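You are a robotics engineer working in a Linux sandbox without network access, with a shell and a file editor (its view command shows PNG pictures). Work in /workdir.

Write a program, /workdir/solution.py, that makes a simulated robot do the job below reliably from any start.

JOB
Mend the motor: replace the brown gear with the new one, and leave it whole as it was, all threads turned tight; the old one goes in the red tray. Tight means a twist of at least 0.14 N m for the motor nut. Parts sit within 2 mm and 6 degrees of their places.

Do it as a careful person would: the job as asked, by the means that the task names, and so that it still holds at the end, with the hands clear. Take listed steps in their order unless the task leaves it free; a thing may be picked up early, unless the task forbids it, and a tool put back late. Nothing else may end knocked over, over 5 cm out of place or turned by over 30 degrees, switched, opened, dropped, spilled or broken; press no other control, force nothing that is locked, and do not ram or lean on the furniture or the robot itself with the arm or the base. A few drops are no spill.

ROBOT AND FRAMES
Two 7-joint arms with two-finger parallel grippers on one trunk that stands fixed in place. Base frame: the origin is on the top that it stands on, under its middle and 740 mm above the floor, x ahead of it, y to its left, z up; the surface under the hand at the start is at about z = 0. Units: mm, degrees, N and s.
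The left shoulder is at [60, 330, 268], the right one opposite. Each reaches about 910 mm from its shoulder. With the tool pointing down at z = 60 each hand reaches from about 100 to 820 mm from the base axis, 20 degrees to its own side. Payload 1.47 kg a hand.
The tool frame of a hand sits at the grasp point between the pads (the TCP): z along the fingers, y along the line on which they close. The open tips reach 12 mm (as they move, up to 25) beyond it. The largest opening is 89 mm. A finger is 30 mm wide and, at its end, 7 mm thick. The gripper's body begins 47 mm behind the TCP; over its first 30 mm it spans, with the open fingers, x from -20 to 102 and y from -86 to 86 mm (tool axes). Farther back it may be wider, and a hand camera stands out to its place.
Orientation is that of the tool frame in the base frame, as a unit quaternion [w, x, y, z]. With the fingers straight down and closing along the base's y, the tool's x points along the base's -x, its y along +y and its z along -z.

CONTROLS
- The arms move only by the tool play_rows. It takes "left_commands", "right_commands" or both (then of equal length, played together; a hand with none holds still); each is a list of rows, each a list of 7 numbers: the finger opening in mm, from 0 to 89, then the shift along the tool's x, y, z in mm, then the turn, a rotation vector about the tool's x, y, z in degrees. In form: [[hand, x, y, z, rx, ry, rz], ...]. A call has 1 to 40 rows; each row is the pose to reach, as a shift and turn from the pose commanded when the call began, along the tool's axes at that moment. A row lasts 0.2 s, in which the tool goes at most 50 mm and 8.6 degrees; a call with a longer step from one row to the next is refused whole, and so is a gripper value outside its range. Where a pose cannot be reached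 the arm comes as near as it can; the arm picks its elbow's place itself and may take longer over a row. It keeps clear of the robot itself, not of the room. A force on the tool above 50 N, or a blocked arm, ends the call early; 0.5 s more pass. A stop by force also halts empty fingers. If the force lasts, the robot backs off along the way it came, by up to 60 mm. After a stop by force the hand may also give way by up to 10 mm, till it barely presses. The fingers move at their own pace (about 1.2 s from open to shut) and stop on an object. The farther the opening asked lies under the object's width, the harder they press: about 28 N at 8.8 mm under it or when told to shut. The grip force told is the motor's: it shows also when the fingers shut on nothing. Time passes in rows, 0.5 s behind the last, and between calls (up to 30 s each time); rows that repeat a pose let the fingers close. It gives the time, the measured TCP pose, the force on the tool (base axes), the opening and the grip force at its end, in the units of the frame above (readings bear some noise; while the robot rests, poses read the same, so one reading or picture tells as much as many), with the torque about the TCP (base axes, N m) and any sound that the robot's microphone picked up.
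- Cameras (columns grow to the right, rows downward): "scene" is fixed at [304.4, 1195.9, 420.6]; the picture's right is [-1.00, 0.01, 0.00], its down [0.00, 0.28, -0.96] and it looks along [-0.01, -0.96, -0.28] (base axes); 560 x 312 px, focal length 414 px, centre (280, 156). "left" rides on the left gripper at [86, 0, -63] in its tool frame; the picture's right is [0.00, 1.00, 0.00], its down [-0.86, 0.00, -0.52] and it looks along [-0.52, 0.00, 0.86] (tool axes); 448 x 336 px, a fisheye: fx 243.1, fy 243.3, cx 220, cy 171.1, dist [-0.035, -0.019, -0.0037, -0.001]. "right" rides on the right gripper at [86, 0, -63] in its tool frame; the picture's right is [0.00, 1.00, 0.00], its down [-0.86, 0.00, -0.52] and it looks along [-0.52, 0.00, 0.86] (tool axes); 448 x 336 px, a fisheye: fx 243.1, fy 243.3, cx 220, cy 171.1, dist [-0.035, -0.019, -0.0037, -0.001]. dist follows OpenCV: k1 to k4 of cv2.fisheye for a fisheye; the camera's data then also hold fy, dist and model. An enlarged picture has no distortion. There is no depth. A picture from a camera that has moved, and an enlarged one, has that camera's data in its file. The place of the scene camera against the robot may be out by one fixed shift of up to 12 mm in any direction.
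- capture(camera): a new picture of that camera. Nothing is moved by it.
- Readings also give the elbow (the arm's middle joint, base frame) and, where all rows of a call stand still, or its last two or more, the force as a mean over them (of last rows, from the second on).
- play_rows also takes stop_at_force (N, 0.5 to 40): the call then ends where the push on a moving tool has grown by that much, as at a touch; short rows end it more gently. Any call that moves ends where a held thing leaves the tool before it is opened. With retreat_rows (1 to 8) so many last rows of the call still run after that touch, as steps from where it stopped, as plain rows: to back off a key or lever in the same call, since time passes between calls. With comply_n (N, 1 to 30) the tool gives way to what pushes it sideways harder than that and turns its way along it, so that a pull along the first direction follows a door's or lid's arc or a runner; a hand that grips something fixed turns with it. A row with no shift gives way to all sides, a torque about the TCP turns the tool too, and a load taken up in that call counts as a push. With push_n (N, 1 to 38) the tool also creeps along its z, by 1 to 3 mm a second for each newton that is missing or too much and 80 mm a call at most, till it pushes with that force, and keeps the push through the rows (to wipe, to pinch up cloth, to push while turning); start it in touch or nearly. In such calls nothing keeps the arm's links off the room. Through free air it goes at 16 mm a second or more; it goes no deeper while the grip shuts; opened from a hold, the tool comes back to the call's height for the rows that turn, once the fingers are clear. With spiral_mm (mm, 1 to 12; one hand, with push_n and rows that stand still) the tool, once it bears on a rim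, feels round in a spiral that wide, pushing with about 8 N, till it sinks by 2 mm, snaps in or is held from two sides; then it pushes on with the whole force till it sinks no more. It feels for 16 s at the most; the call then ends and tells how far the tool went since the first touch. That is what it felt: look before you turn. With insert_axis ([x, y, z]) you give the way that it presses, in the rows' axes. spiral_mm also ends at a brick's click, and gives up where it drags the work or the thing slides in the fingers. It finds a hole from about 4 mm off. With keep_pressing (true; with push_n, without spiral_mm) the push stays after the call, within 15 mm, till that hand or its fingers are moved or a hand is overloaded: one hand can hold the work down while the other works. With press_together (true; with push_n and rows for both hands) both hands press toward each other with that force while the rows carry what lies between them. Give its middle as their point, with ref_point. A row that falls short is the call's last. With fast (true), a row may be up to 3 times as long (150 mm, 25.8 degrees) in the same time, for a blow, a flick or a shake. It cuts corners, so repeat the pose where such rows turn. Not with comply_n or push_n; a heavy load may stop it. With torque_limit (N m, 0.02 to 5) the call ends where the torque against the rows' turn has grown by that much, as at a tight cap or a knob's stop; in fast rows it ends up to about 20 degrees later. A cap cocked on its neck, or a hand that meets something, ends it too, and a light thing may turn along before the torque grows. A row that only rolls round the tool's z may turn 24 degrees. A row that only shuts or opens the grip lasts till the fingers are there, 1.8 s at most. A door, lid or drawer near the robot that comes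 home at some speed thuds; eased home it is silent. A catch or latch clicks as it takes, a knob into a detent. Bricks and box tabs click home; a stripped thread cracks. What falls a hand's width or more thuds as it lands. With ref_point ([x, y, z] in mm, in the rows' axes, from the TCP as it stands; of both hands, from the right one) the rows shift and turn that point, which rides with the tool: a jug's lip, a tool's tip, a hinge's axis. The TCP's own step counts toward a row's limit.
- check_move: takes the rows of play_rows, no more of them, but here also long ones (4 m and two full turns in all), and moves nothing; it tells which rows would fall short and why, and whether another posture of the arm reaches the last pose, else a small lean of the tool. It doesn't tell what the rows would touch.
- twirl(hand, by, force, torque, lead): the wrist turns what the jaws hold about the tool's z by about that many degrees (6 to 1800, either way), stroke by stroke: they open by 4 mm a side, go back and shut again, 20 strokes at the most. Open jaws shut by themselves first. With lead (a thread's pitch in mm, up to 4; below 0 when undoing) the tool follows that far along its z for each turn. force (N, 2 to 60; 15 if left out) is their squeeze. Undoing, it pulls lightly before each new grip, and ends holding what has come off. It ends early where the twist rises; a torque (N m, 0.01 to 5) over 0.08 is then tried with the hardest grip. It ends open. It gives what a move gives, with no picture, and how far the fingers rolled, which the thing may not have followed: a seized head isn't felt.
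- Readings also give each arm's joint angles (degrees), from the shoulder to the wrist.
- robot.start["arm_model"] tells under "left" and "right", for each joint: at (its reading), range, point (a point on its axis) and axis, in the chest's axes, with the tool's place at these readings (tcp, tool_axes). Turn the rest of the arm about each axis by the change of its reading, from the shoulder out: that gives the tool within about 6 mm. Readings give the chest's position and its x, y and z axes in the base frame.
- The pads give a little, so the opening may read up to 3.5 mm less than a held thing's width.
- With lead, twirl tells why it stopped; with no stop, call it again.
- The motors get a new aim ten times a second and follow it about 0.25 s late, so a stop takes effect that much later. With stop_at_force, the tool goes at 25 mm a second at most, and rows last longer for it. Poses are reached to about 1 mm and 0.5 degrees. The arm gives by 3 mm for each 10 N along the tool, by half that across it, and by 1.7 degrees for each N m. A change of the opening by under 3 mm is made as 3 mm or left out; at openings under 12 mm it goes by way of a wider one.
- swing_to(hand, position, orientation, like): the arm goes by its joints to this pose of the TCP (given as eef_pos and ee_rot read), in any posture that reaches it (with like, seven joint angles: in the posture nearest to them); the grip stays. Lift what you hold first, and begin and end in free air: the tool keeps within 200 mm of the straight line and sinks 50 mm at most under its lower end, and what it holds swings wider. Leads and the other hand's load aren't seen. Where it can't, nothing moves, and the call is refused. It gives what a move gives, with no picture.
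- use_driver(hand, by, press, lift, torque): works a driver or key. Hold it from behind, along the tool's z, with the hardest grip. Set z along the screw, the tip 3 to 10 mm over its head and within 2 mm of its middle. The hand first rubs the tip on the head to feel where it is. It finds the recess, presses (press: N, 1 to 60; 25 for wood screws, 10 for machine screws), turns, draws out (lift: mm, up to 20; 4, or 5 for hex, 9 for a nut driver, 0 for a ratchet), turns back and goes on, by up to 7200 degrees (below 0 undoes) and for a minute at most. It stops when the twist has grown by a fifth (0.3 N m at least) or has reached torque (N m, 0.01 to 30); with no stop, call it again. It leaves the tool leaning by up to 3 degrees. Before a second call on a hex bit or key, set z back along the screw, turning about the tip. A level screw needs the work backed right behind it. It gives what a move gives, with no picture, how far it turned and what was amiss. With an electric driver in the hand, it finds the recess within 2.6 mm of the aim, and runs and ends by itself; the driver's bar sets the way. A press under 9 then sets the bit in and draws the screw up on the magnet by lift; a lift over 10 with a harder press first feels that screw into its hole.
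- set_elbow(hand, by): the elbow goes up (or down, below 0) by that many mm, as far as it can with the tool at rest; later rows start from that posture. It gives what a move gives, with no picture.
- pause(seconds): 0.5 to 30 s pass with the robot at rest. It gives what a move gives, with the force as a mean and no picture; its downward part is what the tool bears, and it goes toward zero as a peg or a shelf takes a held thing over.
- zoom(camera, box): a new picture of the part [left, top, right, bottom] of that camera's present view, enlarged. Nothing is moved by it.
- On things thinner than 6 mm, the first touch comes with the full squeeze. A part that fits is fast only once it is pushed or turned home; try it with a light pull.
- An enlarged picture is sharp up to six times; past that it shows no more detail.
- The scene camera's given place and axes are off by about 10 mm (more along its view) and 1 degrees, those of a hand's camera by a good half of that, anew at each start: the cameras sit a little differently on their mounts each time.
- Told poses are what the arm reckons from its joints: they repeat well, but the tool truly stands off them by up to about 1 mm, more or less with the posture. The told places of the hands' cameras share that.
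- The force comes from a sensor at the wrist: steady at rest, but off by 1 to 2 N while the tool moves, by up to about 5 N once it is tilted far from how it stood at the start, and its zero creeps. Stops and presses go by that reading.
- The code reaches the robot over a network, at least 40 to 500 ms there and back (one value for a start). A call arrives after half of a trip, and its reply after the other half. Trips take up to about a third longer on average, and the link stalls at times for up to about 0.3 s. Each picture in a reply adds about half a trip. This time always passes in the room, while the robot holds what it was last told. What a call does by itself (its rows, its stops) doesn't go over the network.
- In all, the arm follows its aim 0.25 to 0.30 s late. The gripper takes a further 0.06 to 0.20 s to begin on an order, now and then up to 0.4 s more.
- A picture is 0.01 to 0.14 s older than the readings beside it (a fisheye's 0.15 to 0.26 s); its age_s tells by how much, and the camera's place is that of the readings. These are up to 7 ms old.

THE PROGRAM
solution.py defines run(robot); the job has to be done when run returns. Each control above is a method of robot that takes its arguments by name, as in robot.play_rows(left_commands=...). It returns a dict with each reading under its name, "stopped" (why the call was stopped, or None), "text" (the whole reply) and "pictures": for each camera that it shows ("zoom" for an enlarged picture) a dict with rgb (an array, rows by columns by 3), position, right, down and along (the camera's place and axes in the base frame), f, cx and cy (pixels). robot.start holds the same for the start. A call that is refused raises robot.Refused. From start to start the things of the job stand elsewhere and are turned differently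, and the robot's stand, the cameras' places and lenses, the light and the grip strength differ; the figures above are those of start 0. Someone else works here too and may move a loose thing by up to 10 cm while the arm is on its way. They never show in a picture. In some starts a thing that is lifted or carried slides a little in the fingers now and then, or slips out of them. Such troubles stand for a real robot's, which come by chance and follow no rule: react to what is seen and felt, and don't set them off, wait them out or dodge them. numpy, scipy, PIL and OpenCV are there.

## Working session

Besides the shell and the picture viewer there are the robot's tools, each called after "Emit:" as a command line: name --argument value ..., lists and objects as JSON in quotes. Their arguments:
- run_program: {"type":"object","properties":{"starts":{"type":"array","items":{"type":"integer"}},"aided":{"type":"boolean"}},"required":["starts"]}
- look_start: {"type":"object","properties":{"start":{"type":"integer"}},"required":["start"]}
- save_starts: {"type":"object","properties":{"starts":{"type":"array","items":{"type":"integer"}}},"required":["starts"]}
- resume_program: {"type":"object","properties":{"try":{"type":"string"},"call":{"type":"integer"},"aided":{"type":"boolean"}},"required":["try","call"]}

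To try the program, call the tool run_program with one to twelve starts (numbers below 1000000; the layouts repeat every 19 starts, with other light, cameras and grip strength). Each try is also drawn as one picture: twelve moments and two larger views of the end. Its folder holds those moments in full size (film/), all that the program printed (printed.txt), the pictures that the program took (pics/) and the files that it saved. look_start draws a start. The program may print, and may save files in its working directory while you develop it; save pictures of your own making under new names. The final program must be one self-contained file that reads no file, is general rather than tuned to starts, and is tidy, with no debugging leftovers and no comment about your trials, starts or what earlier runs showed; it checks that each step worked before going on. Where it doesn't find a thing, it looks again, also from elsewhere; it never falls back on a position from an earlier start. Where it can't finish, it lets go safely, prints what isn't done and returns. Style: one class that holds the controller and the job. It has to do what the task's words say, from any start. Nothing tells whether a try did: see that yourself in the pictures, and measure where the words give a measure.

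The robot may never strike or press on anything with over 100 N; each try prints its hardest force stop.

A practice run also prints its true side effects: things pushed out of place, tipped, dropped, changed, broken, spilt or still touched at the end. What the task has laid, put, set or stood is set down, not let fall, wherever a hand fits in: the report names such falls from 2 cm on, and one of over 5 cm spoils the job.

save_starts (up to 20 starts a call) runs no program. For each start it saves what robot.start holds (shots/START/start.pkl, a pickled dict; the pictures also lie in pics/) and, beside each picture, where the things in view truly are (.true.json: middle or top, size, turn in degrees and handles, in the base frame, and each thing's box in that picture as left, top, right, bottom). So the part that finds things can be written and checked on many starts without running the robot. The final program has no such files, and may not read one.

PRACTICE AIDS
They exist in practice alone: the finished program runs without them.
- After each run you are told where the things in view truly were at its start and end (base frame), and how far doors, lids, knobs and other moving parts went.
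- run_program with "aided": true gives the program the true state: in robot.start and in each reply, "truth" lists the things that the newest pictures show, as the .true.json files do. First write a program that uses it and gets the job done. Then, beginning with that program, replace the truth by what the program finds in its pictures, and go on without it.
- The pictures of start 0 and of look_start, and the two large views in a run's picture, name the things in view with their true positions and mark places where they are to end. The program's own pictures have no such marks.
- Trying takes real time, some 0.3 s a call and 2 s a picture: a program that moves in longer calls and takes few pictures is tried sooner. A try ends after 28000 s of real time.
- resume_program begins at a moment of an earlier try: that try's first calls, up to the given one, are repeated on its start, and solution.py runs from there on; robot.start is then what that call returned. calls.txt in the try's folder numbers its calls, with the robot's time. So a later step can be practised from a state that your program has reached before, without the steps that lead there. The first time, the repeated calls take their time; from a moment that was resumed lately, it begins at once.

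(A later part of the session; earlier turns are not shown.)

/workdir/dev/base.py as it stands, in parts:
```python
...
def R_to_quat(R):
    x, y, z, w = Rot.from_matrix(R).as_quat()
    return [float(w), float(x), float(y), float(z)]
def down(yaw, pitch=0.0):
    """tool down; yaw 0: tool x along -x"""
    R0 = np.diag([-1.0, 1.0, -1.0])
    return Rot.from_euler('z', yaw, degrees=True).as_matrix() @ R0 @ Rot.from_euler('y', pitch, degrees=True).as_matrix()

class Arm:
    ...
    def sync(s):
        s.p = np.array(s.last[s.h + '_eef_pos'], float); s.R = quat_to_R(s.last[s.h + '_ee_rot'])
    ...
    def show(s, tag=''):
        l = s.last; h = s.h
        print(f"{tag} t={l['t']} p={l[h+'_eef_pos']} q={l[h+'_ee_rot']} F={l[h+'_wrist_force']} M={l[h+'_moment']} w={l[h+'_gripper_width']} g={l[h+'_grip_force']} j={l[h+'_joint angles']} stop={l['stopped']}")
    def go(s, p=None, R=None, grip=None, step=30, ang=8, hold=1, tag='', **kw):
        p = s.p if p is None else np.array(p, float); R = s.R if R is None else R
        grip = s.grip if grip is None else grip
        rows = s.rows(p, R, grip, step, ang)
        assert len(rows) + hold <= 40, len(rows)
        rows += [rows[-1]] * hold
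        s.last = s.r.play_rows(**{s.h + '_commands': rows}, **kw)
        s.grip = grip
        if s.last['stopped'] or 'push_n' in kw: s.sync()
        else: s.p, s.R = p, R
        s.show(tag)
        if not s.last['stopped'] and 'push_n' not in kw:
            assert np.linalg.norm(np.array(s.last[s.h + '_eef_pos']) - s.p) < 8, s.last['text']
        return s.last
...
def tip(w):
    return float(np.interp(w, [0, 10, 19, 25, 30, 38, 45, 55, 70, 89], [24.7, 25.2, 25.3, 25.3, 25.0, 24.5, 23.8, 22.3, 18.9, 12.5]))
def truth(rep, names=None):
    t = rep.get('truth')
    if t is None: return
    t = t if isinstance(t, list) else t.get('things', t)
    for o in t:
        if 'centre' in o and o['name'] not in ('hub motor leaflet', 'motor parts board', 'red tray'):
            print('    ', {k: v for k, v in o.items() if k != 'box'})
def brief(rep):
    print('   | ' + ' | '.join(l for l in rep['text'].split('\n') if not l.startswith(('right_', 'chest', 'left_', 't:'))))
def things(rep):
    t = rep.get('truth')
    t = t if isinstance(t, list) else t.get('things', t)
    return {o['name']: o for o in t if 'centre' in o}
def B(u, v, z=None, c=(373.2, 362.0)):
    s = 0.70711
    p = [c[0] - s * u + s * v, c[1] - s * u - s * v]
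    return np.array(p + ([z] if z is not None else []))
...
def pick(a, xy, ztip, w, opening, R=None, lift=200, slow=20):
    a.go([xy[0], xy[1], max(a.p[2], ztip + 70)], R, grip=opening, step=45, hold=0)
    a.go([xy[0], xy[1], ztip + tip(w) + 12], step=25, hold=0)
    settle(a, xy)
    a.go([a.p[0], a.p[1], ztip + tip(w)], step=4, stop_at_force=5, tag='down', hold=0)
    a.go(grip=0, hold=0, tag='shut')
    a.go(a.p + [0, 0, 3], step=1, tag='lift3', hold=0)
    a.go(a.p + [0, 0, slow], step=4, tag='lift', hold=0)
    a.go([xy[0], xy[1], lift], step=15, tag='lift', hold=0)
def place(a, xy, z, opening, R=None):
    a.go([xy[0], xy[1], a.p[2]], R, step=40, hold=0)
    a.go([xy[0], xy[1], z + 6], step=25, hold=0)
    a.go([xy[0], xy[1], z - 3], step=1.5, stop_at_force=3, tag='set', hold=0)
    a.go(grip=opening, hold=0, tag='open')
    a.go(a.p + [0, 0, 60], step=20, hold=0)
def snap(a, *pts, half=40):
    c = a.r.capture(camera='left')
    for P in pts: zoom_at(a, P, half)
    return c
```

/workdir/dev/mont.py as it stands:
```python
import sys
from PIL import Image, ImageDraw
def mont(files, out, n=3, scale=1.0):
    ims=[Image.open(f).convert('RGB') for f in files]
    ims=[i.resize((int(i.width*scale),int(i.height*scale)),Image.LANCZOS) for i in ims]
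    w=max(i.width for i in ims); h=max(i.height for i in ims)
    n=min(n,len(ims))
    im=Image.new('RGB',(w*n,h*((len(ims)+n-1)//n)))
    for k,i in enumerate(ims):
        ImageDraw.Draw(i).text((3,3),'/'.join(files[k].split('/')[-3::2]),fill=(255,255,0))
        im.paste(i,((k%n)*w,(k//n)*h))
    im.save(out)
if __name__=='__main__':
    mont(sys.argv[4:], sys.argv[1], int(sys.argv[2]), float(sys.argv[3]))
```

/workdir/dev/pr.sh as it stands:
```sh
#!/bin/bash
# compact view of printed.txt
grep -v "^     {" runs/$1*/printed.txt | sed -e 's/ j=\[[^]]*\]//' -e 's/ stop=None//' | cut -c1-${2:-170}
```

View /tmp/m.png

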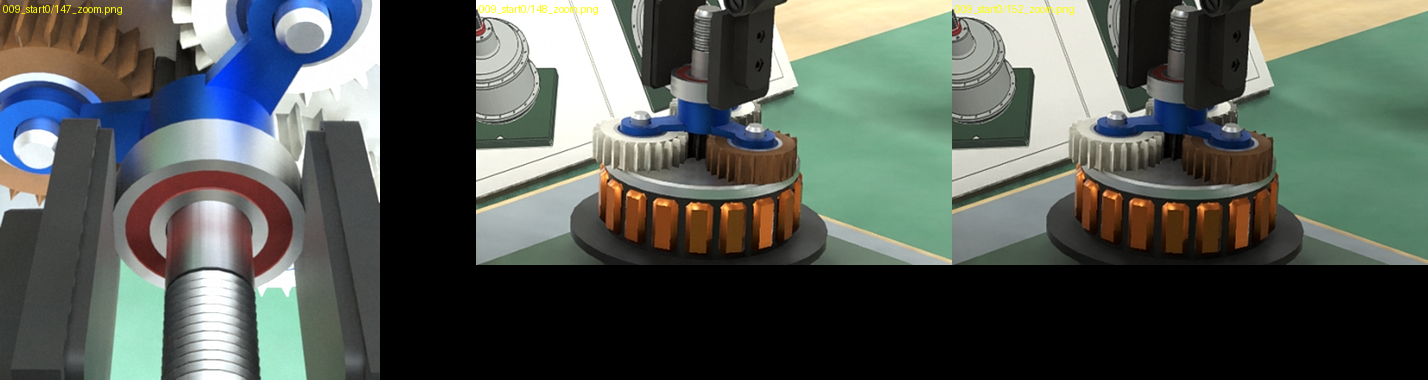

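```bash
cd /workdir; sed -i 's/- s.p) < 8, s.last/- s.p) < 16, s.last/' dev/base.py; cat > dev/e6.py <<'EOF'
def look(robot):
    c = robot.zoom(camera='scene', box=[290, 160, 335, 205]); t = things(c)
    print('   >', [(n, t[n]['centre'], t[n]['yaw'], t[n]['tilt']) for n in ('axle bearing', 'motor core') if n in t])
def run(robot):
    a = Arm(robot); a.grip = 0
    def null(n=3):
        for k in range(n):
            F = np.array(a.last['left_wrist_force'])
            if np.hypot(*F[:2]) < 0.8: break
            a.go(a.p + [0.17 * F[0], 0.17 * F[1], 0], hold=1, tag='null')
    null()
    for k in range(2):
        a.go(a.p + [0, 0, 2], hold=1, tag=f'lift{k}'); null()
    look(robot)
    for yaw in (-130, -120, -140):
        a.go(None, down(yaw), ang=3, hold=1, tag='twist', torque_limit=0.35)
    look(robot)
    for k in range(4):
        a.go(a.p + [0, 0, 1.5], hold=1, tag=f'lift{k}'); null()
    look(robot)
EOF
cat dev/base.py dev/e6.py > solution.py
```

```text
(no output)
```

Emit:
resume_program --try "008_start0" --call 116 --aided true

```text
start 0: the program ran to its end; ended at 250 s after 26 calls; force stops 0; side effects: hm bearing is still touched; picture: runs/010_start0/film.png
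truly, at the start (base frame, mm): gear middle [416.0, 496.0, 26.0], turned -135.0 degrees; motor shell middle [227.0, 261.0, 83.0], turned -135.0 degrees; red axle washer middle [227.0, 261.0, 124.0], turned -135.0 degrees; motor nut middle [227.0, 261.0, 134.0], turned -135.0 degrees; red tray top [504.0, 549.0, 16.0], turned -135.0 degrees; hub motor leaflet middle [363.0, 42.0, 133.0], turned -134.0 degrees; red tray middle [504.0, 549.0, 24.0], turned -135.0 degrees; motor parts board middle [373.0, 362.0, 10.0], turned -135.0 degrees; motor core middle [227.0, 261.0, 74.0], turned -135.0 degrees
truly, at the end (base frame, mm): gear middle [416.0, 497.0, 26.0], turned -135.0 degrees; gear middle [219.0, 235.0, 81.0], turned -135.0 degrees; gear middle [253.0, 268.0, 81.0], turned -135.0 degrees; blue gear retainer middle [222.0, 266.0, 94.0], turned -135.0 degrees; axle bearing middle [227.0, 262.0, 108.0], turned -140.0 degrees; motor shell middle [383.0, 323.0, 51.0], turned -135.0 degrees; red axle washer middle [380.0, 453.0, 15.0], turned -135.0 degrees; motor nut middle [344.0, 419.0, 20.0], turned 45.0 degrees; brown gear middle [208.0, 280.0, 81.0], turned -135.0 degrees; red tray top [504.0, 550.0, 16.0], turned -135.0 degrees; motor core middle [227.0, 261.0, 74.0], turned -135.0 degrees; motor parts board middle [373.0, 362.0, 10.0], turned -135.0 degrees; hub motor leaflet middle [363.0, 42.0, 133.0], turned -134.0 degrees; red tray middle [504.0, 550.0, 24.0], turned -135.0 degrees; cassette parts board middle [213.0, 310.0, -294.0], turned -135.0 degrees
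0.5, -9.6] M=[-0.03, 0.0, -0.04] w=28.0 g=27.9 j=[-5.3, -69.9, 31.9, 176.2, 31.3, 73.4, 56.5] stop=None
twist t=236.1 p=[227.7, 261.3, 128.8] q=[0.001, 0.939, 0.343, 0.0] F=[0.0, -0.1, -6.5] M=[-0.04, -0.04, 0.08] w=28.0 g=27.3 j=[-1.0, -68.3, 27.4, 176.6, 26.9, 71.3, 40.7] stop=None
   > [('axle bearing', [227.0, 261.0, 107.0], -140.0, 0), ('motor core', [227.0, 261.0, 74.0], -135.0, 0)]
lift0 t=237.6 p=[227.7, 261.3, 128.8] q=[0.001, 0.939, 0.343, 0.0] F=[1.4, -1.2, -9.7] M=[-0.05, -0.07, 0.03] w=28.0 g=28.1 j=[-1.0, -68.4, 27.4, 176.6, 26.9, 71.3, 40.7] stop=None
null t=238.8 p=[227.7, 261.3, 128.8] q=[0.001, 0.939, 0.343, 0.0] F=[1.1, -1.1, -9.7] M=[-0.04, -0.06, 0.02] w=28.0 g=27.9 j=[-1.0, -68.4, 27.4, 176.6, 26.9, 71.3, 40.7] stop=None
null t=240.0 p=[227.7, 261.2, 128.8] q=[-0.001, 0.939, 0.343, 0.0] F=[-1.6, 2.2, -11.1] M=[-0.01, -0.03, 0.01] w=28.0 g=27.5 j=[-1.1, -68.1, 27.5, 176.5, 26.9, 71.3, 40.7] stop=None
null t=241.2 p=[227.7, 261.3, 128.8] q=[0.001, 0.94, 0.342, 0.0] F=[1.3, -0.9, -13.0] M=[-0.05, -0.04, 0.02] w=28.0 g=28.0 j=[-1.0, -68.4, 27.4, 176.6, 26.9, 71.3, 40.7] stop=None
lift1 t=242.4 p=[227.6, 261.3, 128.9] q=[0.001, 0.94, 0.342, 0.0] F=[2.6, -2.2, -15.9] M=[-0.03, -0.07, 0.0] w=28.0 g=27.7 j=[-0.9, -68.5, 27.4, 176.7, 26.9, 71.4, 40.7] stop=None
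null t=243.6 p=[227.7, 261.3, 128.9] q=[-0.001, 0.939, 0.343, 0.0] F=[-1.0, 1.8, -14.1] M=[-0.02, -0.02, 0.0] w=28.0 g=27.8 j=[-1.0, -68.1, 27.5, 176.5, 26.8, 71.3, 40.7] stop=None
null t=244.8 p=[227.7, 261.2, 128.9] q=[-0.001, 0.939, 0.343, 0.0] F=[-1.3, 2.0, -14.0] M=[-0.03, -0.03, 0.0] w=28.0 g=27.7 j=[-1.1, -68.1, 27.5, 176.5, 26.8, 71.3, 40.7] stop=None
null t=245.9 p=[227.7, 261.3, 128.9] q=[0.001, 0.939, 0.343, -0.001] F=[-1.7, -1.8, -14.9] M=[-0.03, 0.01, 0.0] w=28.0 g=28.2 j=[-1.1, -68.1, 27.3, 176.5, 26.8, 71.3, 40.6] stop=None
lift2 t=247.1 p=[227.6, 261.4, 129.1] q=[0.002, 0.939, 0.343, 0.001] F=[2.0, -2.2, -17.9] M=[-0.07, -0.07, 0.0] w=28.0 g=27.8 j=[-1.0, -68.6, 27.3, 176.6, 26.8, 71.4, 40.7] stop=None
null t=248.3 p=[227.7, 261.3, 129.2] q=[-0.001, 0.939, 0.343, -0.001] F=[-0.1, 0.6, -16.7] M=[-0.03, -0.03, 0.01] w=28.0 g=27.7 j=[-1.1, -68.2, 27.4, 176.5, 26.8, 71.4, 40.7] stop=None
lift3 t=249.5 p=[227.6, 261.4, 129.9] q=[-0.001, 0.939, 0.343, -0.001] F=[0.4, -0.3, -19.4] M=[-0.04, -0.07, 0.0] w=28.0 g=28.0 j=[-1.1, -68.3, 27.3, 176.3, 26.7, 71.6, 40.7] stop=None
   > [('axle bearing', [227.0, 262.0, 108.0], -140.0, 0), ('motor core', [227.0, 261.0, 74.0], -135.0, 0)]
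```

```bash
cd /workdir; dev/pr.sh 010 150 | head -14
```

```text
null t=220.7 p=[227.2, 261.0, 126.9] q=[-0.001, 0.924, 0.382, 0.0] F=[0.0, -0.1, 0.7] M=[-0.04, -0.05, 0.0] w=28.0 g=28.1
lift0 t=221.8 p=[227.2, 261.0, 126.9] q=[-0.001, 0.925, 0.381, 0.0] F=[1.8, -1.7, -4.9] M=[-0.07, -0.04, -0.01] w=28.0 g=27.8
null t=223.0 p=[227.2, 261.1, 126.9] q=[-0.001, 0.924, 0.382, 0.0] F=[1.6, -1.8, -4.8] M=[-0.07, -0.07, -0.01] w=28.0 g=27.5
null t=224.2 p=[227.3, 261.0, 126.9] q=[-0.001, 0.924, 0.382, -0.002] F=[-1.9, 1.6, -3.4] M=[-0.02, -0.03, -0.01] w=28.0 g=27.8
null t=225.4 p=[227.2, 261.0, 126.9] q=[-0.002, 0.924, 0.382, -0.001] F=[1.2, -0.9, -6.0] M=[-0.02, 0.0, 0.02] w=28.0 g=27.6
lift1 t=226.6 p=[227.2, 261.1, 126.9] q=[-0.001, 0.924, 0.382, 0.0] F=[3.5, -2.6, -11.4] M=[-0.03, -0.03, 0.01] w=28.0 g=27.3
null t=227.8 p=[227.3, 261.0, 126.9] q=[-0.002, 0.924, 0.382, -0.002] F=[-1.5, 2.0, -10.9] M=[0.02, -0.01, 0.03] w=28.0 g=28.4
null t=228.9 p=[227.3, 261.0, 126.9] q=[-0.003, 0.924, 0.382, -0.002] F=[-1.5, 2.2, -10.9] M=[0.02, 0.0, 0.02] w=28.0 g=27.5
null t=230.1 p=[227.3, 261.0, 126.9] q=[-0.002, 0.924, 0.382, -0.002] F=[-2.4, -1.1, -11.9] M=[0.01, 0.03, 0.01] w=28.0 g=27.8
   > [('axle bearing', [227.0, 261.0, 105.0], -135.0, 0), ('motor core', [227.0, 261.0, 74.0], -135.0, 0)]
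twist t=231.9 p=[227.3, 261.2, 127.4] q=[-0.001, 0.907, 0.42, 0.0] F=[0.9, -1.0, -13.1] M=[-0.02, -0.06, -0.06] w=28.0 g=28.0
twist t=233.7 p=[227.9, 261.4, 127.8] q=[0.0, 0.867, 0.498, -0.002] F=[0.4, -0.5, -9.6] M=[-0.03, 0.0, -0.04] w=28.0 g=27.9
twist t=236.1 p=[227.7, 261.3, 128.8] q=[0.001, 0.939, 0.343, 0.0] F=[0.0, -0.1, -6.5] M=[-0.04, -0.04, 0.08] w=28.0 g=27.3
   > [('axle bearing', [227.0, 261.0, 107.0], -140.0, 0), ('motor core', [227.0, 261.0, 74.0], -135.0, 0)]
```

```bash
cd /workdir; cat >> dev/base.py <<'EOF'
def wring(a, turn, dz, grip=0.0, per=15, **kw):
    n = int(np.ceil(abs(turn) / per))
    rows = [[grip, 0, 0, -dz * (i + 1) / n, 0, 0, -turn * (i + 1) / n] for i in range(n)]
    a.last = a.r.play_rows(left_commands=rows, **kw)
    a.p = a.p + [0, 0, dz]; a.R = Rot.from_euler('z', turn, degrees=True).as_matrix() @ a.R
    if a.last['stopped']: a.sync()
    a.show(f'wring{turn}')
EOF
cat > dev/e7.py <<'EOF'
def run(robot):
    a = Arm(robot); a.grip = 0
    M = np.array([226.9, 261.1]); S = np.array([383.3, 323.2])
    wring(a, -60, 3); wring(a, 60, 3); wring(a, -60, 3); wring(a, 60, 3); wring(a, -60, 3); wring(a, 60, 3)
    for k in range(3): a.go(a.p + [0, 0, 3], step=1.5, hold=0, tag='lift')
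    assert a.last['left_wrist_force'][2] > -4
    a.go([M[0], M[1], 185], step=8, hold=0, tag='lift')
    truth(snap(a, a.p - [0, 0, 21], [M[0], M[1], 110], half=45))
    place(a, B(-70, 50), 12.6 + tip(28), 40)
    snap(a, B(-70, 50, 20))
    a.go(a.p + [0, 0, 100], hold=0)
    pick(a, M, 91.5, 22, 32, lift=190)
    truth(snap(a, a.p - [0, 0, 25], half=80))
    snap(a, [M[0], M[1], 95], half=55)
    place(a, B(-85, -5), 12 + 4.5 + tip(22), 34)
    snap(a, B(-85, -5, 20), half=60)
    a.go(a.p + [0, 0, 100], hold=0)
    G = M + 27 * np.array([-0.7071, 0.7071])
    a.go([G[0], G[1], 190], down(-225), ang=8.5, hold=0)
    truth(snap(a, [M[0], M[1], 90], half=55))
    pick(a, G, 77, 37, 48, lift=180)
    truth(snap(a, a.p - [0, 0, 19], [G[0], G[1], 85], half=55))
    a.go([504, 549, 180], step=45, hold=0)
    place(a, [504, 549], 18 + tip(37), 48)
    snap(a, [504, 549, 20], half=90)
    a.go([415.9, 496.4, 110], hold=0)
    snap(a, [415.9, 496.4, 32], half=45)
    pick(a, [415.9, 496.4], 22, 37, 50, lift=180)
    truth(snap(a, a.p - [0, 0, 19], half=55))
    a.go([G[0], G[1], 180], step=40, hold=0)
    a.go([G[0], G[1], 128], step=15, hold=0)
    snap(a, [G[0], G[1], 95], half=60)
EOF
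sed -i 's/^    settle(a, xy)$//; s/a.go(\[a.p\[0\], a.p\[1\], ztip + tip(w)\]/a.go([xy[0], xy[1], ztip + tip(w)]/' dev/base.py
cat dev/base.py dev/e7.py > solution.py
```

```text
(no output)
```

Emit:
resume_program --try "008_start0" --call 116 --aided true

```text
start 0: the program crashed; ended at 233 s after 9 calls; force stops 0; side effects: hm bearing is still touched; picture: runs/011_start0/film.png
truly, at the start (base frame, mm): gear middle [416.0, 496.0, 26.0], turned -135.0 degrees; motor shell middle [227.0, 261.0, 83.0], turned -135.0 degrees; red axle washer middle [227.0, 261.0, 124.0], turned -135.0 degrees; motor nut middle [227.0, 261.0, 134.0], turned -135.0 degrees; red tray top [504.0, 549.0, 16.0], turned -135.0 degrees; hub motor leaflet middle [363.0, 42.0, 133.0], turned -134.0 degrees; red tray middle [504.0, 549.0, 24.0], turned -135.0 degrees; motor parts board middle [373.0, 362.0, 10.0], turned -135.0 degrees; motor core middle [227.0, 261.0, 74.0], turned -135.0 degrees
truly, at the end (base frame, mm): gear middle [416.0, 497.0, 26.0], turned -135.0 degrees; gear middle [219.0, 236.0, 82.0], turned -135.0 degrees; gear middle [252.0, 269.0, 82.0], turned -135.0 degrees; blue gear retainer middle [221.0, 267.0, 95.0], turned -135.0 degrees; axle bearing middle [225.0, 263.0, 120.0], turned -136.0 degrees; motor shell middle [383.0, 323.0, 51.0], turned -135.0 degrees; red axle washer middle [380.0, 453.0, 15.0], turned -135.0 degrees; motor nut middle [344.0, 419.0, 20.0], turned 45.0 degrees; brown gear middle [207.0, 280.0, 81.0], turned -135.0 degrees; red tray top [504.0, 550.0, 16.0], turned -135.0 degrees; motor core middle [226.0, 262.0, 75.0], turned -135.0 degrees; motor parts board middle [373.0, 362.0, 10.0],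 turned -135.0 degrees; hub motor leaflet middle [363.0, 42.0, 133.0], turned -134.0 degrees; red tray middle [504.0, 550.0, 24.0], turned -135.0 degrees
wring-60 t=221.1 p=[227.2, 261.5, 127.7] q=[0.001, 0.991, -0.131, -0.002] F=[2.2, -2.1, -3.4] M=[-0.05, -0.07, 0.12] w=28.0 g=28.1 j=[10.0, -64.6, 14.9, 177.5, 14.7, 67.2, -4.5] stop=None
wring60 t=222.7 p=[226.6, 261.2, 129.7] q=[0.001, 0.926, 0.379, -0.002] F=[2.9, -1.4, -6.9] M=[-0.11, -0.04, -0.1] w=28.0 g=27.8 j=[-2.2, -69.0, 28.4, 176.3, 27.9, 72.4, 44.0] stop=None
wring-60 t=224.2 p=[227.0, 261.2, 132.5] q=[0.0, 0.991, -0.131, 0.0] F=[3.0, -2.5, -7.2] M=[-0.09, -0.04, 0.12] w=28.0 g=28.0 j=[9.6, -65.4, 15.1, 176.9, 14.8, 68.4, -4.5] stop=None
wring60 t=225.8 p=[226.9, 261.3, 135.2] q=[-0.001, 0.926, 0.377, -0.001] F=[0.1, -4.1, -8.1] M=[-0.11, -0.04, -0.06] w=28.0 g=28.2 j=[-2.4, -69.3, 27.8, 175.6, 27.1, 73.4, 44.1] stop=None
wring-60 t=227.4 p=[226.8, 261.4, 138.1] q=[0.001, 0.991, -0.131, 0.001] F=[3.8, -2.6, -8.2] M=[-0.08, -0.05, 0.12] w=28.0 g=27.8 j=[10.0, -66.1, 14.1, 176.3, 13.8, 69.6, -4.2] stop=None
wring60 t=229.0 p=[226.6, 261.4, 140.9] q=[0.0, 0.925, 0.379, -0.003] F=[4.2, -3.2, -9.5] M=[-0.07, -0.09, -0.09] w=28.0 g=27.8 j=[-3.5, -70.0, 27.6, 174.7, 27.0, 74.9, 43.6] stop=None
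lift t=230.2 p=[226.5, 261.7, 141.1] q=[0.001, 0.925, 0.38, -0.004] F=[4.3, -5.6, -16.3] M=[-0.13, -0.1, -0.04] w=28.0 g=27.8 j=[-3.7, -69.8, 27.4, 174.6, 26.9, 75.0, 43.6] stop=None
lift t=231.4 p=[225.6, 262.3, 142.1] q=[-0.002, 0.925, 0.38, -0.002] F=[5.2, -3.2, -19.2] M=[-0.07, -0.13, 0.04] w=28.0 g=28.3 j=[-3.5, -70.4, 27.6, 174.6, 26.7, 75.4, 43.8] stop=None
lift t=232.6 p=[225.4, 262.5, 144.3] q=[-0.002, 0.925, 0.379, -0.004] F=[4.0, -4.5, -19.1] M=[-0.1, -0.1, 0.01] w=28.0 g=27.5 j=[-3.7, -70.3, 27.2, 174.3, 26.3, 75.9, 43.6] stop=None
Traceback (most recent call last):
  File "solution.py", line 110, in run
    assert a.last['left_wrist_force'][2] > -4
           ^^^^^^^^^^^^^^^^^^^^^^^^^^^^^^^^^^
AssertionError
```

```bash
cd /workdir; dev/pr.sh 011 130 | grep -v "^ t=" | sed 's/ q=\[[^]]*\]//'; python3 dev/mont.py /tmp/m.png 5 0.85 $(ls runs/011_start0/pics/*zoom.png | tail -13)
```

```text
wring-60 t=221.1 p=[227.2, 261.5, 127.7] F=[2.2, -2.1, -3.4] M=[-0.05, -0.07, 0.12] w=28.0 g=28.1
wring60 t=222.7 p=[226.6, 261.2, 129.7] F=[2.9, -1.4, -6.9] M=[-0.11, -0.04, -0.1] w=28.0 g=27.8
wring-60 t=224.2 p=[227.0, 261.2, 132.5] F=[3.0, -2.5, -7.2] M=[-0.09, -0.04, 0.12] w=28.0 g=28.0
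wring60 t=225.8 p=[226.9, 261.3, 135.2] F=[0.1, -4.1, -8.1] M=[-0.11, -0.04, -0.06] w=28.0 g=28.2
wring-60 t=227.4 p=[226.8, 261.4, 138.1] F=[3.8, -2.6, -8.2] M=[-0.08, -0.05, 0.12] w=28.0 g=27.8
wring60 t=229.0 p=[226.6, 261.4, 140.9] F=[4.2, -3.2, -9.5] M=[-0.07, -0.09, -0.09] w=28.0 g=27.8
lift t=230.2 p=[226.5, 261.7, 141.1] F=[4.3, -5.6, -16.3] M=[-0.13, -0.1, -0.04] w=28.0 g=27.8
lift t=231.4 p=[225.6, 262.3, 142.1] F=[5.2, -3.2, -19.2] M=[-0.07, -0.13, 0.04] w=28.0 g=28.3
lift t=232.6 p=[225.4, 262.5, 144.3] F=[4.0, -4.5, -19.1] M=[-0.1, -0.1, 0.01] w=28.0 g=27.5
Traceback (most recent call last):
  File "solution.py", line 110, in run
    assert a.last['left_wrist_force'][2] > -4
           ^^^^^^^^^^^^^^^^^^^^^^^^^^^^^^^^^^
AssertionErrorls: cannot access 'runs/011_start0/pics/*zoom.png': No such file or directory
Traceback (most recent call last):
  File "/workdir/dev/mont.py", line 14, in <module>
    mont(sys.argv[4:], sys.argv[1], int(sys.argv[2]), float(sys.argv[3]))
    ~~~~^^^^^^^^^^^^^^^^^^^^^^^^^^^^^^^^^^^^^^^^^^^^^^^^^^^^^^^^^^^^^^^^^
  File "/workdir/dev/mont.py", line 6, in mont
    w=max(i.width for i in ims); h=max(i.height for i in ims)
ValueError: max() iterable argument is empty
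```

View /tmp/m.png

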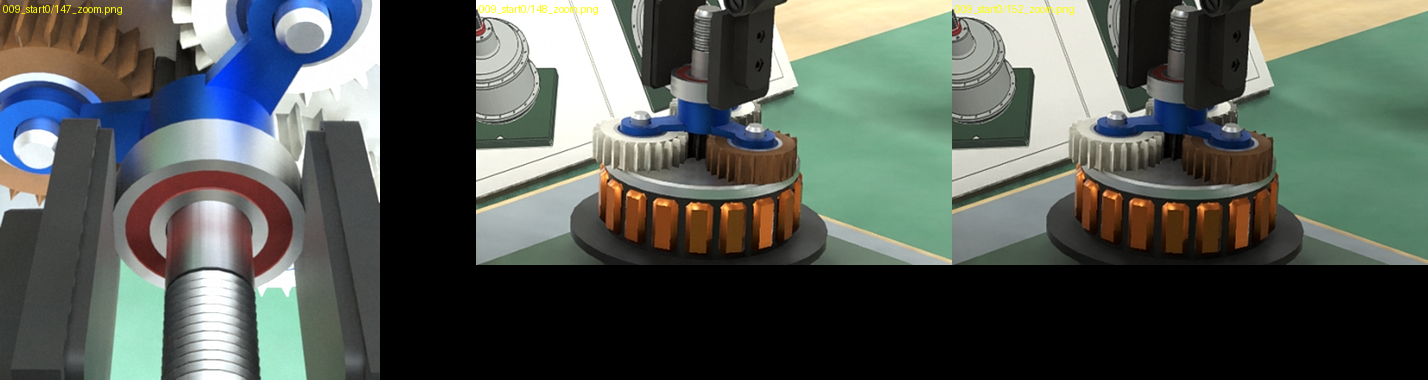

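```bash
cd /workdir; python3 - <<'EOF'
s=open('dev/e7.py').read()
a=s.index("    wring(a, -60, 3)"); b=s.index("    assert a.last")
s=s[:a]+"""    for k in range(4):
        wring(a, -100, 5.5, per=20); wring(a, 100, 5.5, per=20)
"""+s[b:]
open('dev/e7.py','w').write(s)
EOF
cat dev/base.py dev/e7.py > solution.py
```

```text
(no output)
```

Emit:
resume_program --try "008_start0" --call 116 --aided true

```text
start 0: the program ran to its end; ended at 324 s after 76 calls; force stops 0; side effects: hm gear is still touched; picture: runs/012_start0/film.png
truly, at the start (base frame, mm): gear middle [416.0, 496.0, 26.0], turned -135.0 degrees; motor shell middle [227.0, 261.0, 83.0], turned -135.0 degrees; red axle washer middle [227.0, 261.0, 124.0], turned -135.0 degrees; motor nut middle [227.0, 261.0, 134.0], turned -135.0 degrees; red tray top [504.0, 549.0, 16.0], turned -135.0 degrees; hub motor leaflet middle [363.0, 42.0, 133.0], turned -134.0 degrees; red tray middle [504.0, 549.0, 24.0], turned -135.0 degrees; motor parts board middle [373.0, 362.0, 10.0], turned -135.0 degrees; motor core middle [227.0, 261.0, 74.0], turned -135.0 degrees
truly, at the end (base frame, mm): gear middle [207.0, 281.0, 108.0], turned -135.0 degrees; gear middle [219.0, 236.0, 81.0], turned -135.0 degrees; gear middle [252.0, 269.0, 81.0], turned -135.0 degrees; blue gear retainer middle [424.0, 431.0, 19.0], turned -135.0 degrees; axle bearing middle [458.0, 376.0, 16.0], turned -135.0 degrees; motor shell middle [383.0, 323.0, 51.0], turned -135.0 degrees; red axle washer middle [380.0, 453.0, 15.0], turned -135.0 degrees; motor nut middle [344.0, 419.0, 20.0], turned 45.0 degrees; brown gear middle [505.0, 547.0, 22.0], turned -135.0 degrees; red tray top [504.0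, 550.0, 16.0], turned -135.0 degrees; motor core middle [226.0, 261.0, 74.0], turned -135.0 degrees; motor parts board middle [373.0, 362.0, 10.0], turned -135.0 degrees; hub motor leaflet middle [363.0, 42.0, 133.0], turned -134.0 degrees; red tray middle [504.0, 550.0, 24.0], turned -135.0 degrees; cassette parts board middle [213.0, 310.0, -294.0], turned -135.0 degrees
 0.01] w=38.1 g=27.8 j=[69.9, -87.3, -85.9, 137.5, -85.1, 90.8, -17.5] stop=None
lift t=315.7 p=[415.3, 496.8, 70.0] q=[0.001, 0.924, -0.383, 0.001] F=[0.1, 0.1, -0.3] M=[-0.03, 0.03, 0.01] w=38.1 g=28.3 j=[70.1, -86.8, -82.7, 137.1, -82.4, 92.6, -17.5] stop=None
lift t=318.3 p=[415.3, 497.0, 180.2] q=[0.001, 0.924, -0.383, 0.001] F=[0.0, -0.2, -0.4] M=[0.03, 0.0, 0.01] w=38.1 g=28.1 j=[72.3, -80.6, -67.4, 130.5, -67.8, 100.4, -18.3] stop=None
     {'name': 'gear', 'centre': [415.0, 497.0, 159.0], 'size': [38.0, 38.0, 12.0], 'yaw': -135.0, 'tilt': 0, 'foot_top_z': [153.0, 165.0]}
     {'name': 'gear', 'centre': [219.0, 236.0, 81.0], 'size': [38.0, 38.0, 12.0], 'yaw': -135.0, 'tilt': 0, 'foot_top_z': [75.0, 87.0]}
     {'name': 'gear', 'centre': [252.0, 269.0, 81.0], 'size': [38.0, 38.0, 12.0], 'yaw': -135.0, 'tilt': 0, 'foot_top_z': [75.0, 87.0]}
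     {'name': 'blue gear retainer', 'centre': [424.0, 431.0, 19.0], 'size': [63.0, 56.0, 14.0], 'yaw': -135.0, 'tilt': 0, 'foot_top_z': [12.0, 26.0]}
     {'name': 'axle bearing', 'centre': [458.0, 376.0, 16.0], 'size': [28.0, 28.0, 8.0], 'yaw': -135.0, 'tilt': 0, 'foot_top_z': [12.0, 20.0]}
     {'name': 'motor shell', 'centre': [383.0, 323.0, 51.0], 'size': [120.0, 117.0, 78.0], 'yaw': -135.0, 'tilt': 0, 'foot_top_z': [12.0, 90.0]}
     {'name': 'red axle washer', 'centre': [380.0, 453.0, 15.0], 'size': [25.0, 25.0, 5.0], 'yaw': -135.0, 'tilt': 0, 'foot_top_z': [12.0, 17.0]}
     {'name': 'motor nut', 'centre': [344.0, 419.0, 20.0], 'size': [19.0, 22.0, 15.0], 'yaw': 45.0, 'tilt': 0, 'foot_top_z': [12.0, 27.0]}
     {'name': 'brown gear', 'centre': [505.0, 547.0, 22.0], 'size': [38.0, 36.0, 12.0], 'yaw': -135.0, 'tilt': 0, 'foot_top_z': [16.0, 28.0]}
     {'name': 'motor core', 'centre': [226.0, 261.0, 74.0], 'size': [140.0, 124.0, 124.0], 'yaw': -135.0, 'tilt': 0, 'foot_top_z': [12.0, 137.0]}
     {'name': 'red plug', 'centre': [665.0, 302.0, 6.0], 'size': [13.0, 13.0, 50.0], 'yaw': 45.0, 'tilt': 90, 'foot_top_z': [0.0, 13.0]}
     {'name': 'red plug', 'centre': [695.0, 332.0, 6.0], 'size': [13.0, 13.0, 50.0], 'yaw': 45.0, 'tilt': 90, 'foot_top_z': [0.0, 13.0]}
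 t=321.4 p=[207.1, 281.2, 180.2] q=[0.001, 0.924, -0.383, 0.0] F=[0.1, 0.0, -0.5] M=[0.0, 0.03, 0.01] w=38.1 g=27.9 j=[65.6, -90.0, -33.7, 169.5, -34.1, 98.8, 14.7] stop=None
 t=323.0 p=[207.4, 280.8, 128.1] q=[0.001, 0.924, -0.383, 0.001] F=[-0.2, -0.6, -0.6] M=[0.08, -0.01, 0.01] w=38.1 g=28.2 j=[58.9, -92.3, -43.3, 177.6, -43.3, 93.9, 12.1] stop=None
```

```bash
cd /workdir; dev/pr.sh 012 130 | grep -v "^ t=" | sed 's/ q=\[[^]]*\]//'; python3 dev/mont.py /tmp/m.png 5 0.85 $(ls runs/012_start0/pics/*zoom.png | tail -13)
```

```text
wring-100 t=221.3 p=[227.0, 261.1, 129.4] F=[2.8, -3.7, -6.0] M=[-0.1, -0.07, 0.12] w=28.0 g=28.
wring100 t=223.1 p=[226.6, 261.2, 133.7] F=[1.4, -2.9, -8.4] M=[-0.08, -0.03, -0.11] w=28.0 g=27.
wring-100 t=224.8 p=[226.9, 261.4, 139.1] F=[2.5, -4.3, -9.2] M=[-0.15, -0.07, 0.12] w=28.0 g=28
wring100 t=226.6 p=[226.6, 261.2, 144.4] F=[1.5, -3.9, -9.9] M=[-0.16, -0.07, -0.1] w=28.0 g=28.2
wring-100 t=228.4 p=[226.8, 261.6, 150.1] F=[0.0, 1.4, -8.4] M=[-0.02, -0.01, 0.08] w=28.0 g=27.8
wring100 t=230.2 p=[226.8, 261.1, 156.5] F=[0.7, -0.7, -11.4] M=[0.0, -0.07, -0.05] w=28.0 g=27.8
wring-100 t=232.0 p=[227.3, 261.3, 165.1] F=[-0.4, 0.1, -0.2] M=[-0.02, -0.05, 0.01] w=28.0 g=27.8
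wring100 t=233.8 p=[227.3, 260.8, 171.2] F=[-0.2, 0.2, -0.3] M=[-0.03, -0.02, 0.01] w=28.0 g=27.8
lift t=235.0 p=[227.1, 261.6, 185.2] F=[-0.3, -0.3, -0.1] M=[0.04, -0.05, 0.01] w=28.0 g=27.6
set t=242.4 p=[458.6, 375.9, 37.9] F=[0.0, 0.1, 0.3] M=[-0.02, 0.02, 0.01] w=28.0 g=28.1 stop=stoppe
open t=243.8 p=[458.6, 375.9, 37.8] F=[0.2, -0.2, -0.1] M=[0.03, 0.04, 0.01] w=39.9 g=0.0
down t=252.8 p=[226.3, 261.8, 117.6] F=[0.6, -0.1, 1.7] M=[0.01, 0.0, 0.0] w=31.8 g=0.0
shut t=254.4 p=[226.7, 261.7, 116.4] F=[2.0, -1.4, 0.0] M=[-0.05, -0.05, 0.0] w=22.0 g=27.7
lift3 t=255.8 p=[226.7, 261.5, 119.5] F=[1.5, -3.5, -1.4] M=[-0.03, -0.06, 0.0] w=22.0 g=27.8
lift t=257.8 p=[226.6, 261.7, 140.1] F=[3.8, -3.4, -1.7] M=[-0.02, -0.07, -0.01] w=22.0 g=27.9
lift t=259.4 p=[226.3, 262.6, 190.5] F=[0.2, 0.1, -0.1] M=[-0.01, 0.03, 0.01] w=22.0 g=28.1
set t=268.8 p=[429.5, 426.9, 40.9] F=[0.0, -0.3, 0.3] M=[0.03, 0.02, 0.02] w=22.0 g=28.2 stop=stoppe
open t=270.2 p=[429.4, 426.9, 40.8] F=[0.0, -0.1, 0.2] M=[0.02, 0.01, 0.02] w=33.9 g=0.1
down t=283.6 p=[207.5, 280.0, 101.0] F=[-0.2, 0.0, 0.1] M=[0.0, -0.01, 0.02] w=47.9 g=0.0
shut t=285.2 p=[207.7, 280.0, 101.2] F=[-0.2, 0.0, 0.6] M=[0.01, -0.05, 0.02] w=38.1 g=28.0
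lift3 t=286.6 p=[207.7, 279.8, 103.5] F=[0.0, 0.0, -0.2] M=[0.0, 0.0, 0.01] w=38.1 g=28.1
lift t=288.4 p=[207.4, 279.7, 124.4] F=[0.0, -0.1, -0.5] M=[0.02, 0.0, 0.01] w=38.1 g=28.0
lift t=290.0 p=[207.6, 279.8, 179.4] F=[0.4, 0.2, -0.3] M=[-0.02, 0.06, 0.02] w=38.1 g=27.6
set t=300.2 p=[504.8, 548.1, 42.0] F=[0.1, 0.1, 0.4] M=[-0.01, 0.0, 0.01] w=38.1 g=27.8 stop=stopped
open t=301.4 p=[504.8, 548.0, 42.0] F=[0.0, -0.1, 0.1] M=[0.01, 0.01, 0.01] w=47.9 g=0.1
down t=310.6 p=[415.4, 496.8, 46.9] F=[-0.3, -0.2, 0.2] M=[0.03, -0.04, 0.01] w=51.1 g=0.1
shut t=312.2 p=[415.4, 497.1, 46.8] F=[-0.3, -0.2, 0.6] M=[0.02, -0.04, 0.02] w=38.1 g=28.6
lift3 t=313.8 p=[415.4, 497.1, 49.6] F=[0.1, -0.3, -0.3] M=[0.03, 0.02, 0.01] w=38.1 g=27.8
lift t=315.7 p=[415.3, 496.8, 70.0] F=[0.1, 0.1, -0.3] M=[-0.03, 0.03, 0.01] w=38.1 g=28.3
lift t=318.3 p=[415.3, 497.0, 180.2] F=[0.0, -0.2, -0.4] M=[0.03, 0.0, 0.01] w=38.1 g=28.1
```

View /tmp/m.png

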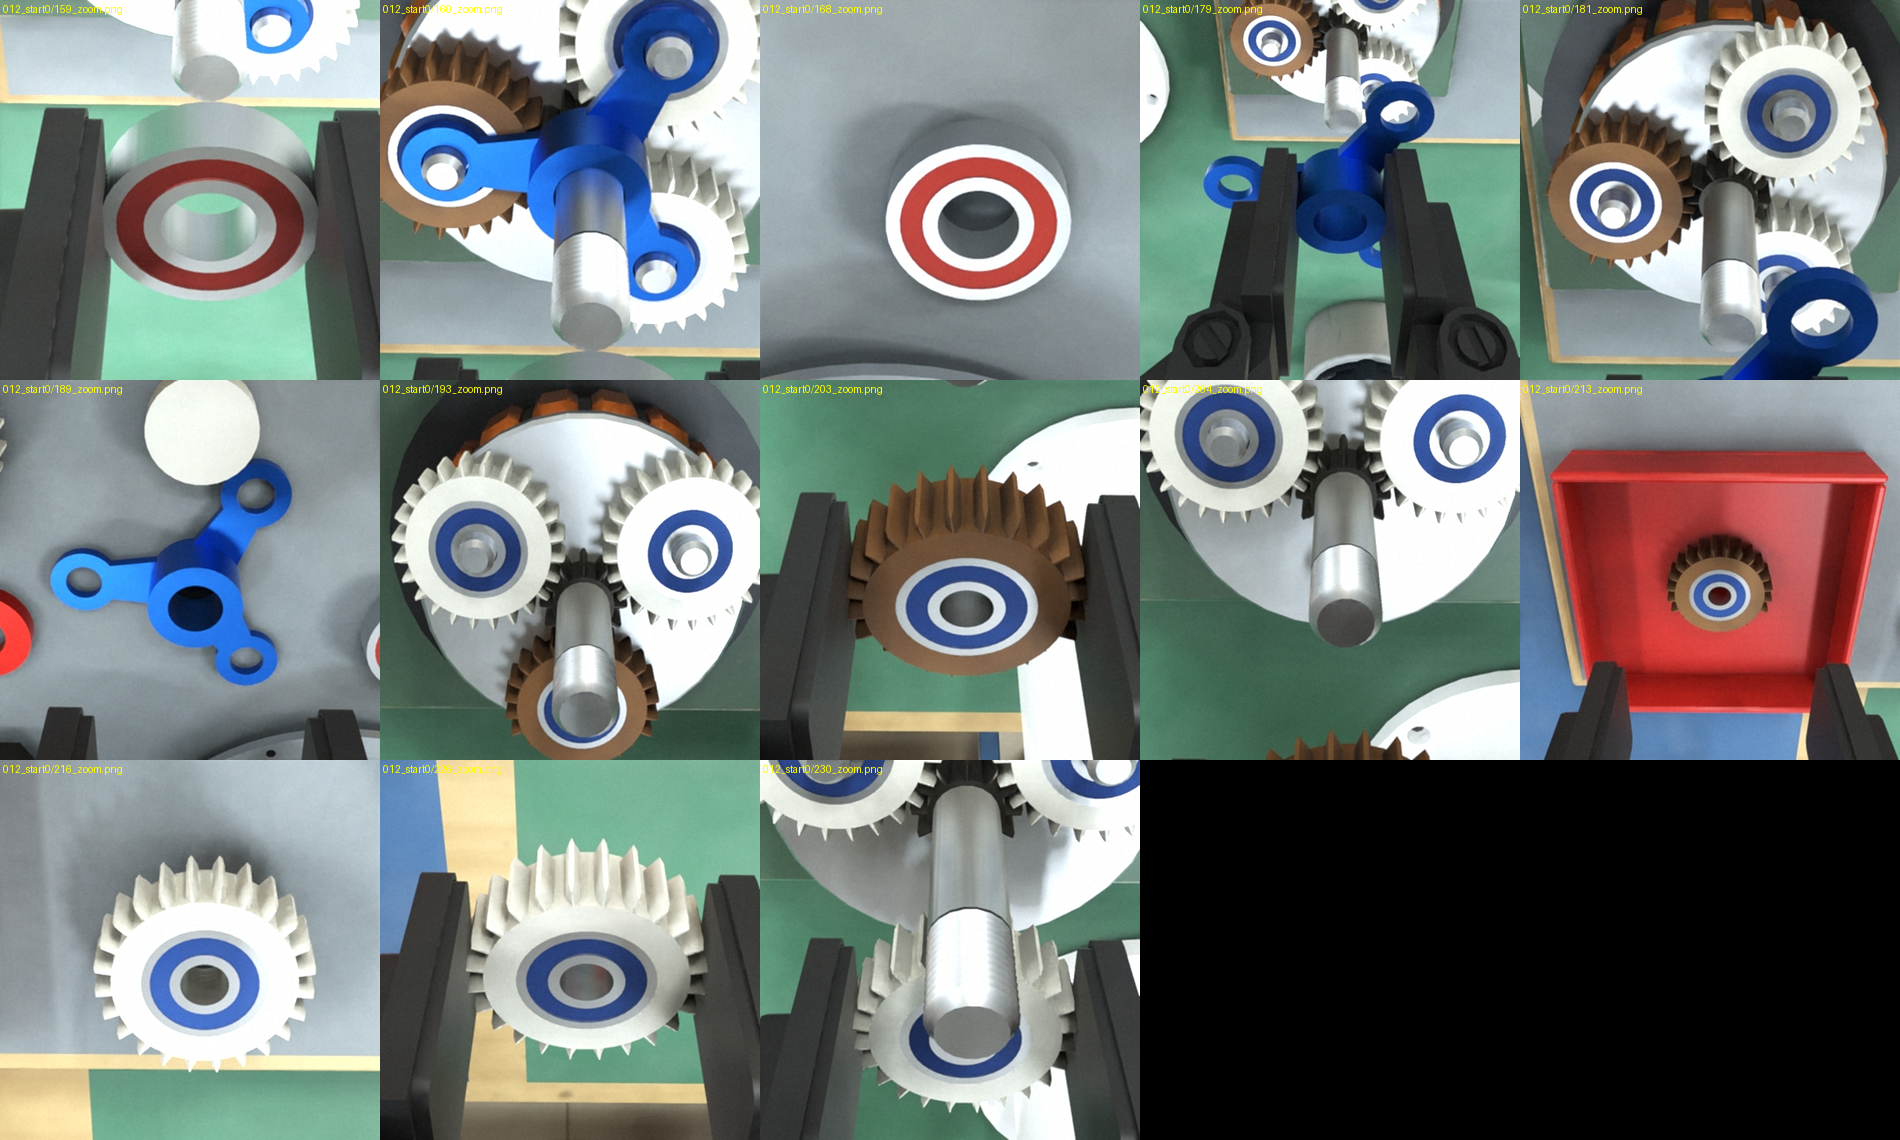

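```bash
cd /workdir; grep "^ t=\|^lift\|^down" runs/012*/printed.txt | sed -e 's/ q=.*j=/ j=/' -e 's/stop=.*//' | awk 'NR%3==0'; ls runs/012*/pics/*.png | tail -26 | xargs -n1 basename | tr '\n' ' '; tail -1 runs/012*/calls.txt
```

```text
 t=240.4 p=[457.6, 375.4, 43.2] j=[-30.9, 8.2, 23.7, 143.3, -7.3, 29.4, 44.0] 
 t=249.9 p=[226.4, 263.2, 197.7] j=[-7.8, -71.9, 23.3, 166.2, 21.9, 84.6, 42.6] 
lift3 t=255.8 p=[226.7, 261.5, 119.5] j=[-2.0, -68.5, 30.4, 177.7, 30.0, 70.5, 44.1] 
 t=263.8 p=[429.2, 425.6, 189.7] j=[-29.2, -14.8, 14.1, 138.5, 4.0, 55.8, 27.2] 
 t=274.9 p=[429.0, 426.1, 200.0] j=[-27.7, -15.4, 12.5, 137.4, 3.6, 57.7, 27.5] 
 t=282.3 p=[207.3, 279.9, 112.9] j=[48.8, -85.0, -39.6, 180.8, -39.4, 84.4, 4.2] 
lift t=288.4 p=[207.4, 279.7, 124.4] j=[60.4, -93.7, -45.5, 177.9, -45.5, 95.1, 13.7] 
 t=295.5 p=[504.2, 548.5, 179.2] j=[86.8, -78.5, -74.1, 109.7, -73.5, 100.7, -25.4] 
 t=305.3 p=[415.0, 496.5, 109.7] j=[70.5, -85.1, -76.7, 135.7, -77.0, 95.6, -17.6] 
down t=310.6 p=[415.4, 496.8, 46.9] j=[70.0, -87.5, -86.3, 137.6, -85.6, 90.6, -17.5] 
lift t=318.3 p=[415.3, 497.0, 180.2] j=[72.3, -80.6, -67.4, 130.5, -67.8, 100.4, -18.3] 
158_left.png 159_zoom.png 160_zoom.png 167_left.png 168_zoom.png 178_left.png 179_zoom.png 180_left.png 181_zoom.png 188_left.png 189_zoom.png 192_left.png 193_zoom.png 202_left.png 203_zoom.png 204_zoom.png 212_left.png 213_zoom.png 215_left.png 216_zoom.png 225_left.png 226_zoom.png 229_left.png 230_zoom.png 192 323.6 s zoom
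```

```bash
cd /workdir; cat > dev/e8.py <<'EOF'
def probe(a, xy, ztop, zlow, tag, f=8):
    a.go([xy[0], xy[1], ztop], hold=0, tag=tag + ' above')
    x = a.p.copy(); R = a.R
    a.go([xy[0], xy[1], zlow], step=2, hold=0, stop_at_force=f, tag=tag)
    a.p = np.array([x[0], x[1], a.p[2]]); a.R = R
def run(robot):
    a = Arm(robot); a.grip = 0; a.R = down(-225)
    M = np.array([226.2, 261.6]); G = M + 27 * np.array([-0.7071, 0.7071])
    a.go(None, down(-225 + 7.5), hold=0)
    probe(a, G, 121, 98, 'gear half tooth'); truth(snap(a, [G[0], G[1], 85], half=55))
    a.go([a.p[0], a.p[1], 122], step=6, hold=0); a.go(None, down(-225), hold=0)
    for d in ([1.2, 0], [0, 2.0]):
        probe(a, G + d, 122, 98, f'gear off {d}'); a.go([a.p[0], a.p[1], 122], step=6, hold=0)
    probe(a, G, 122, 98, 'gear')
    a.go(grip=46, hold=0); a.go([G[0], G[1], 180], step=15, hold=0)
    a.go([M[0], M[1], 190], down(-135), ang=8.5, hold=0)
    a.last = robot.swing_to(hand='left', position=[M[0], M[1], 190.0], orientation=R_to_quat(down(-135)), like=[-6, -70, 22, 166, 21, 84, 44]); a.show('swing'); brief(a.last)
    truth(snap(a, [M[0], M[1], 95], half=55))
    pick(a, [429.4, 426.9], 16.5, 22, 32, lift=180)
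    a.go([M[0], M[1], 180], step=40, hold=0)
    snap(a, a.p - [0, 0, 25], half=80)
    a.go(None, down(-135 + 3), hold=0)
    probe(a, M, 170, 113, 'ret 3deg'); snap(a, [M[0], M[1], 90], half=80)
    a.go([a.p[0], a.p[1], 126], step=6, hold=0); a.go(None, down(-135), hold=0)
    probe(a, M, 126, 113, 'ret')
    a.go(grip=32, hold=0); a.go([M[0], M[1], 185], step=15, hold=0)
    truth(snap(a, [M[0], M[1], 100], half=55))
    pick(a, [458.6, 375.9], 12.7, 28, 40, lift=180)
    a.go([M[0], M[1], 180], step=40, hold=0)
    probe(a, M, 166, 150, 'bearing')
    for k in range(4):
        if a.p[2] < 127: break
        wring(a, -100, -5, per=20); wring(a, 100, -5, per=20)
        if a.last['left_wrist_force'][2] > 20: break
    truth(snap(a, [M[0], M[1], 105], half=55))
    probe(a, M, a.p[2], a.p[2] - 6, 'bearing home', 15)
    a.go(a.p + [0, 0, 4], hold=0)
    a.go(grip=40, hold=0); a.go([M[0], M[1], 190], step=15, hold=0)
    truth(snap(a, [M[0], M[1], 105], half=55))
EOF
cat dev/base.py dev/e8.py > solution.py
```

```text
(no output)
```

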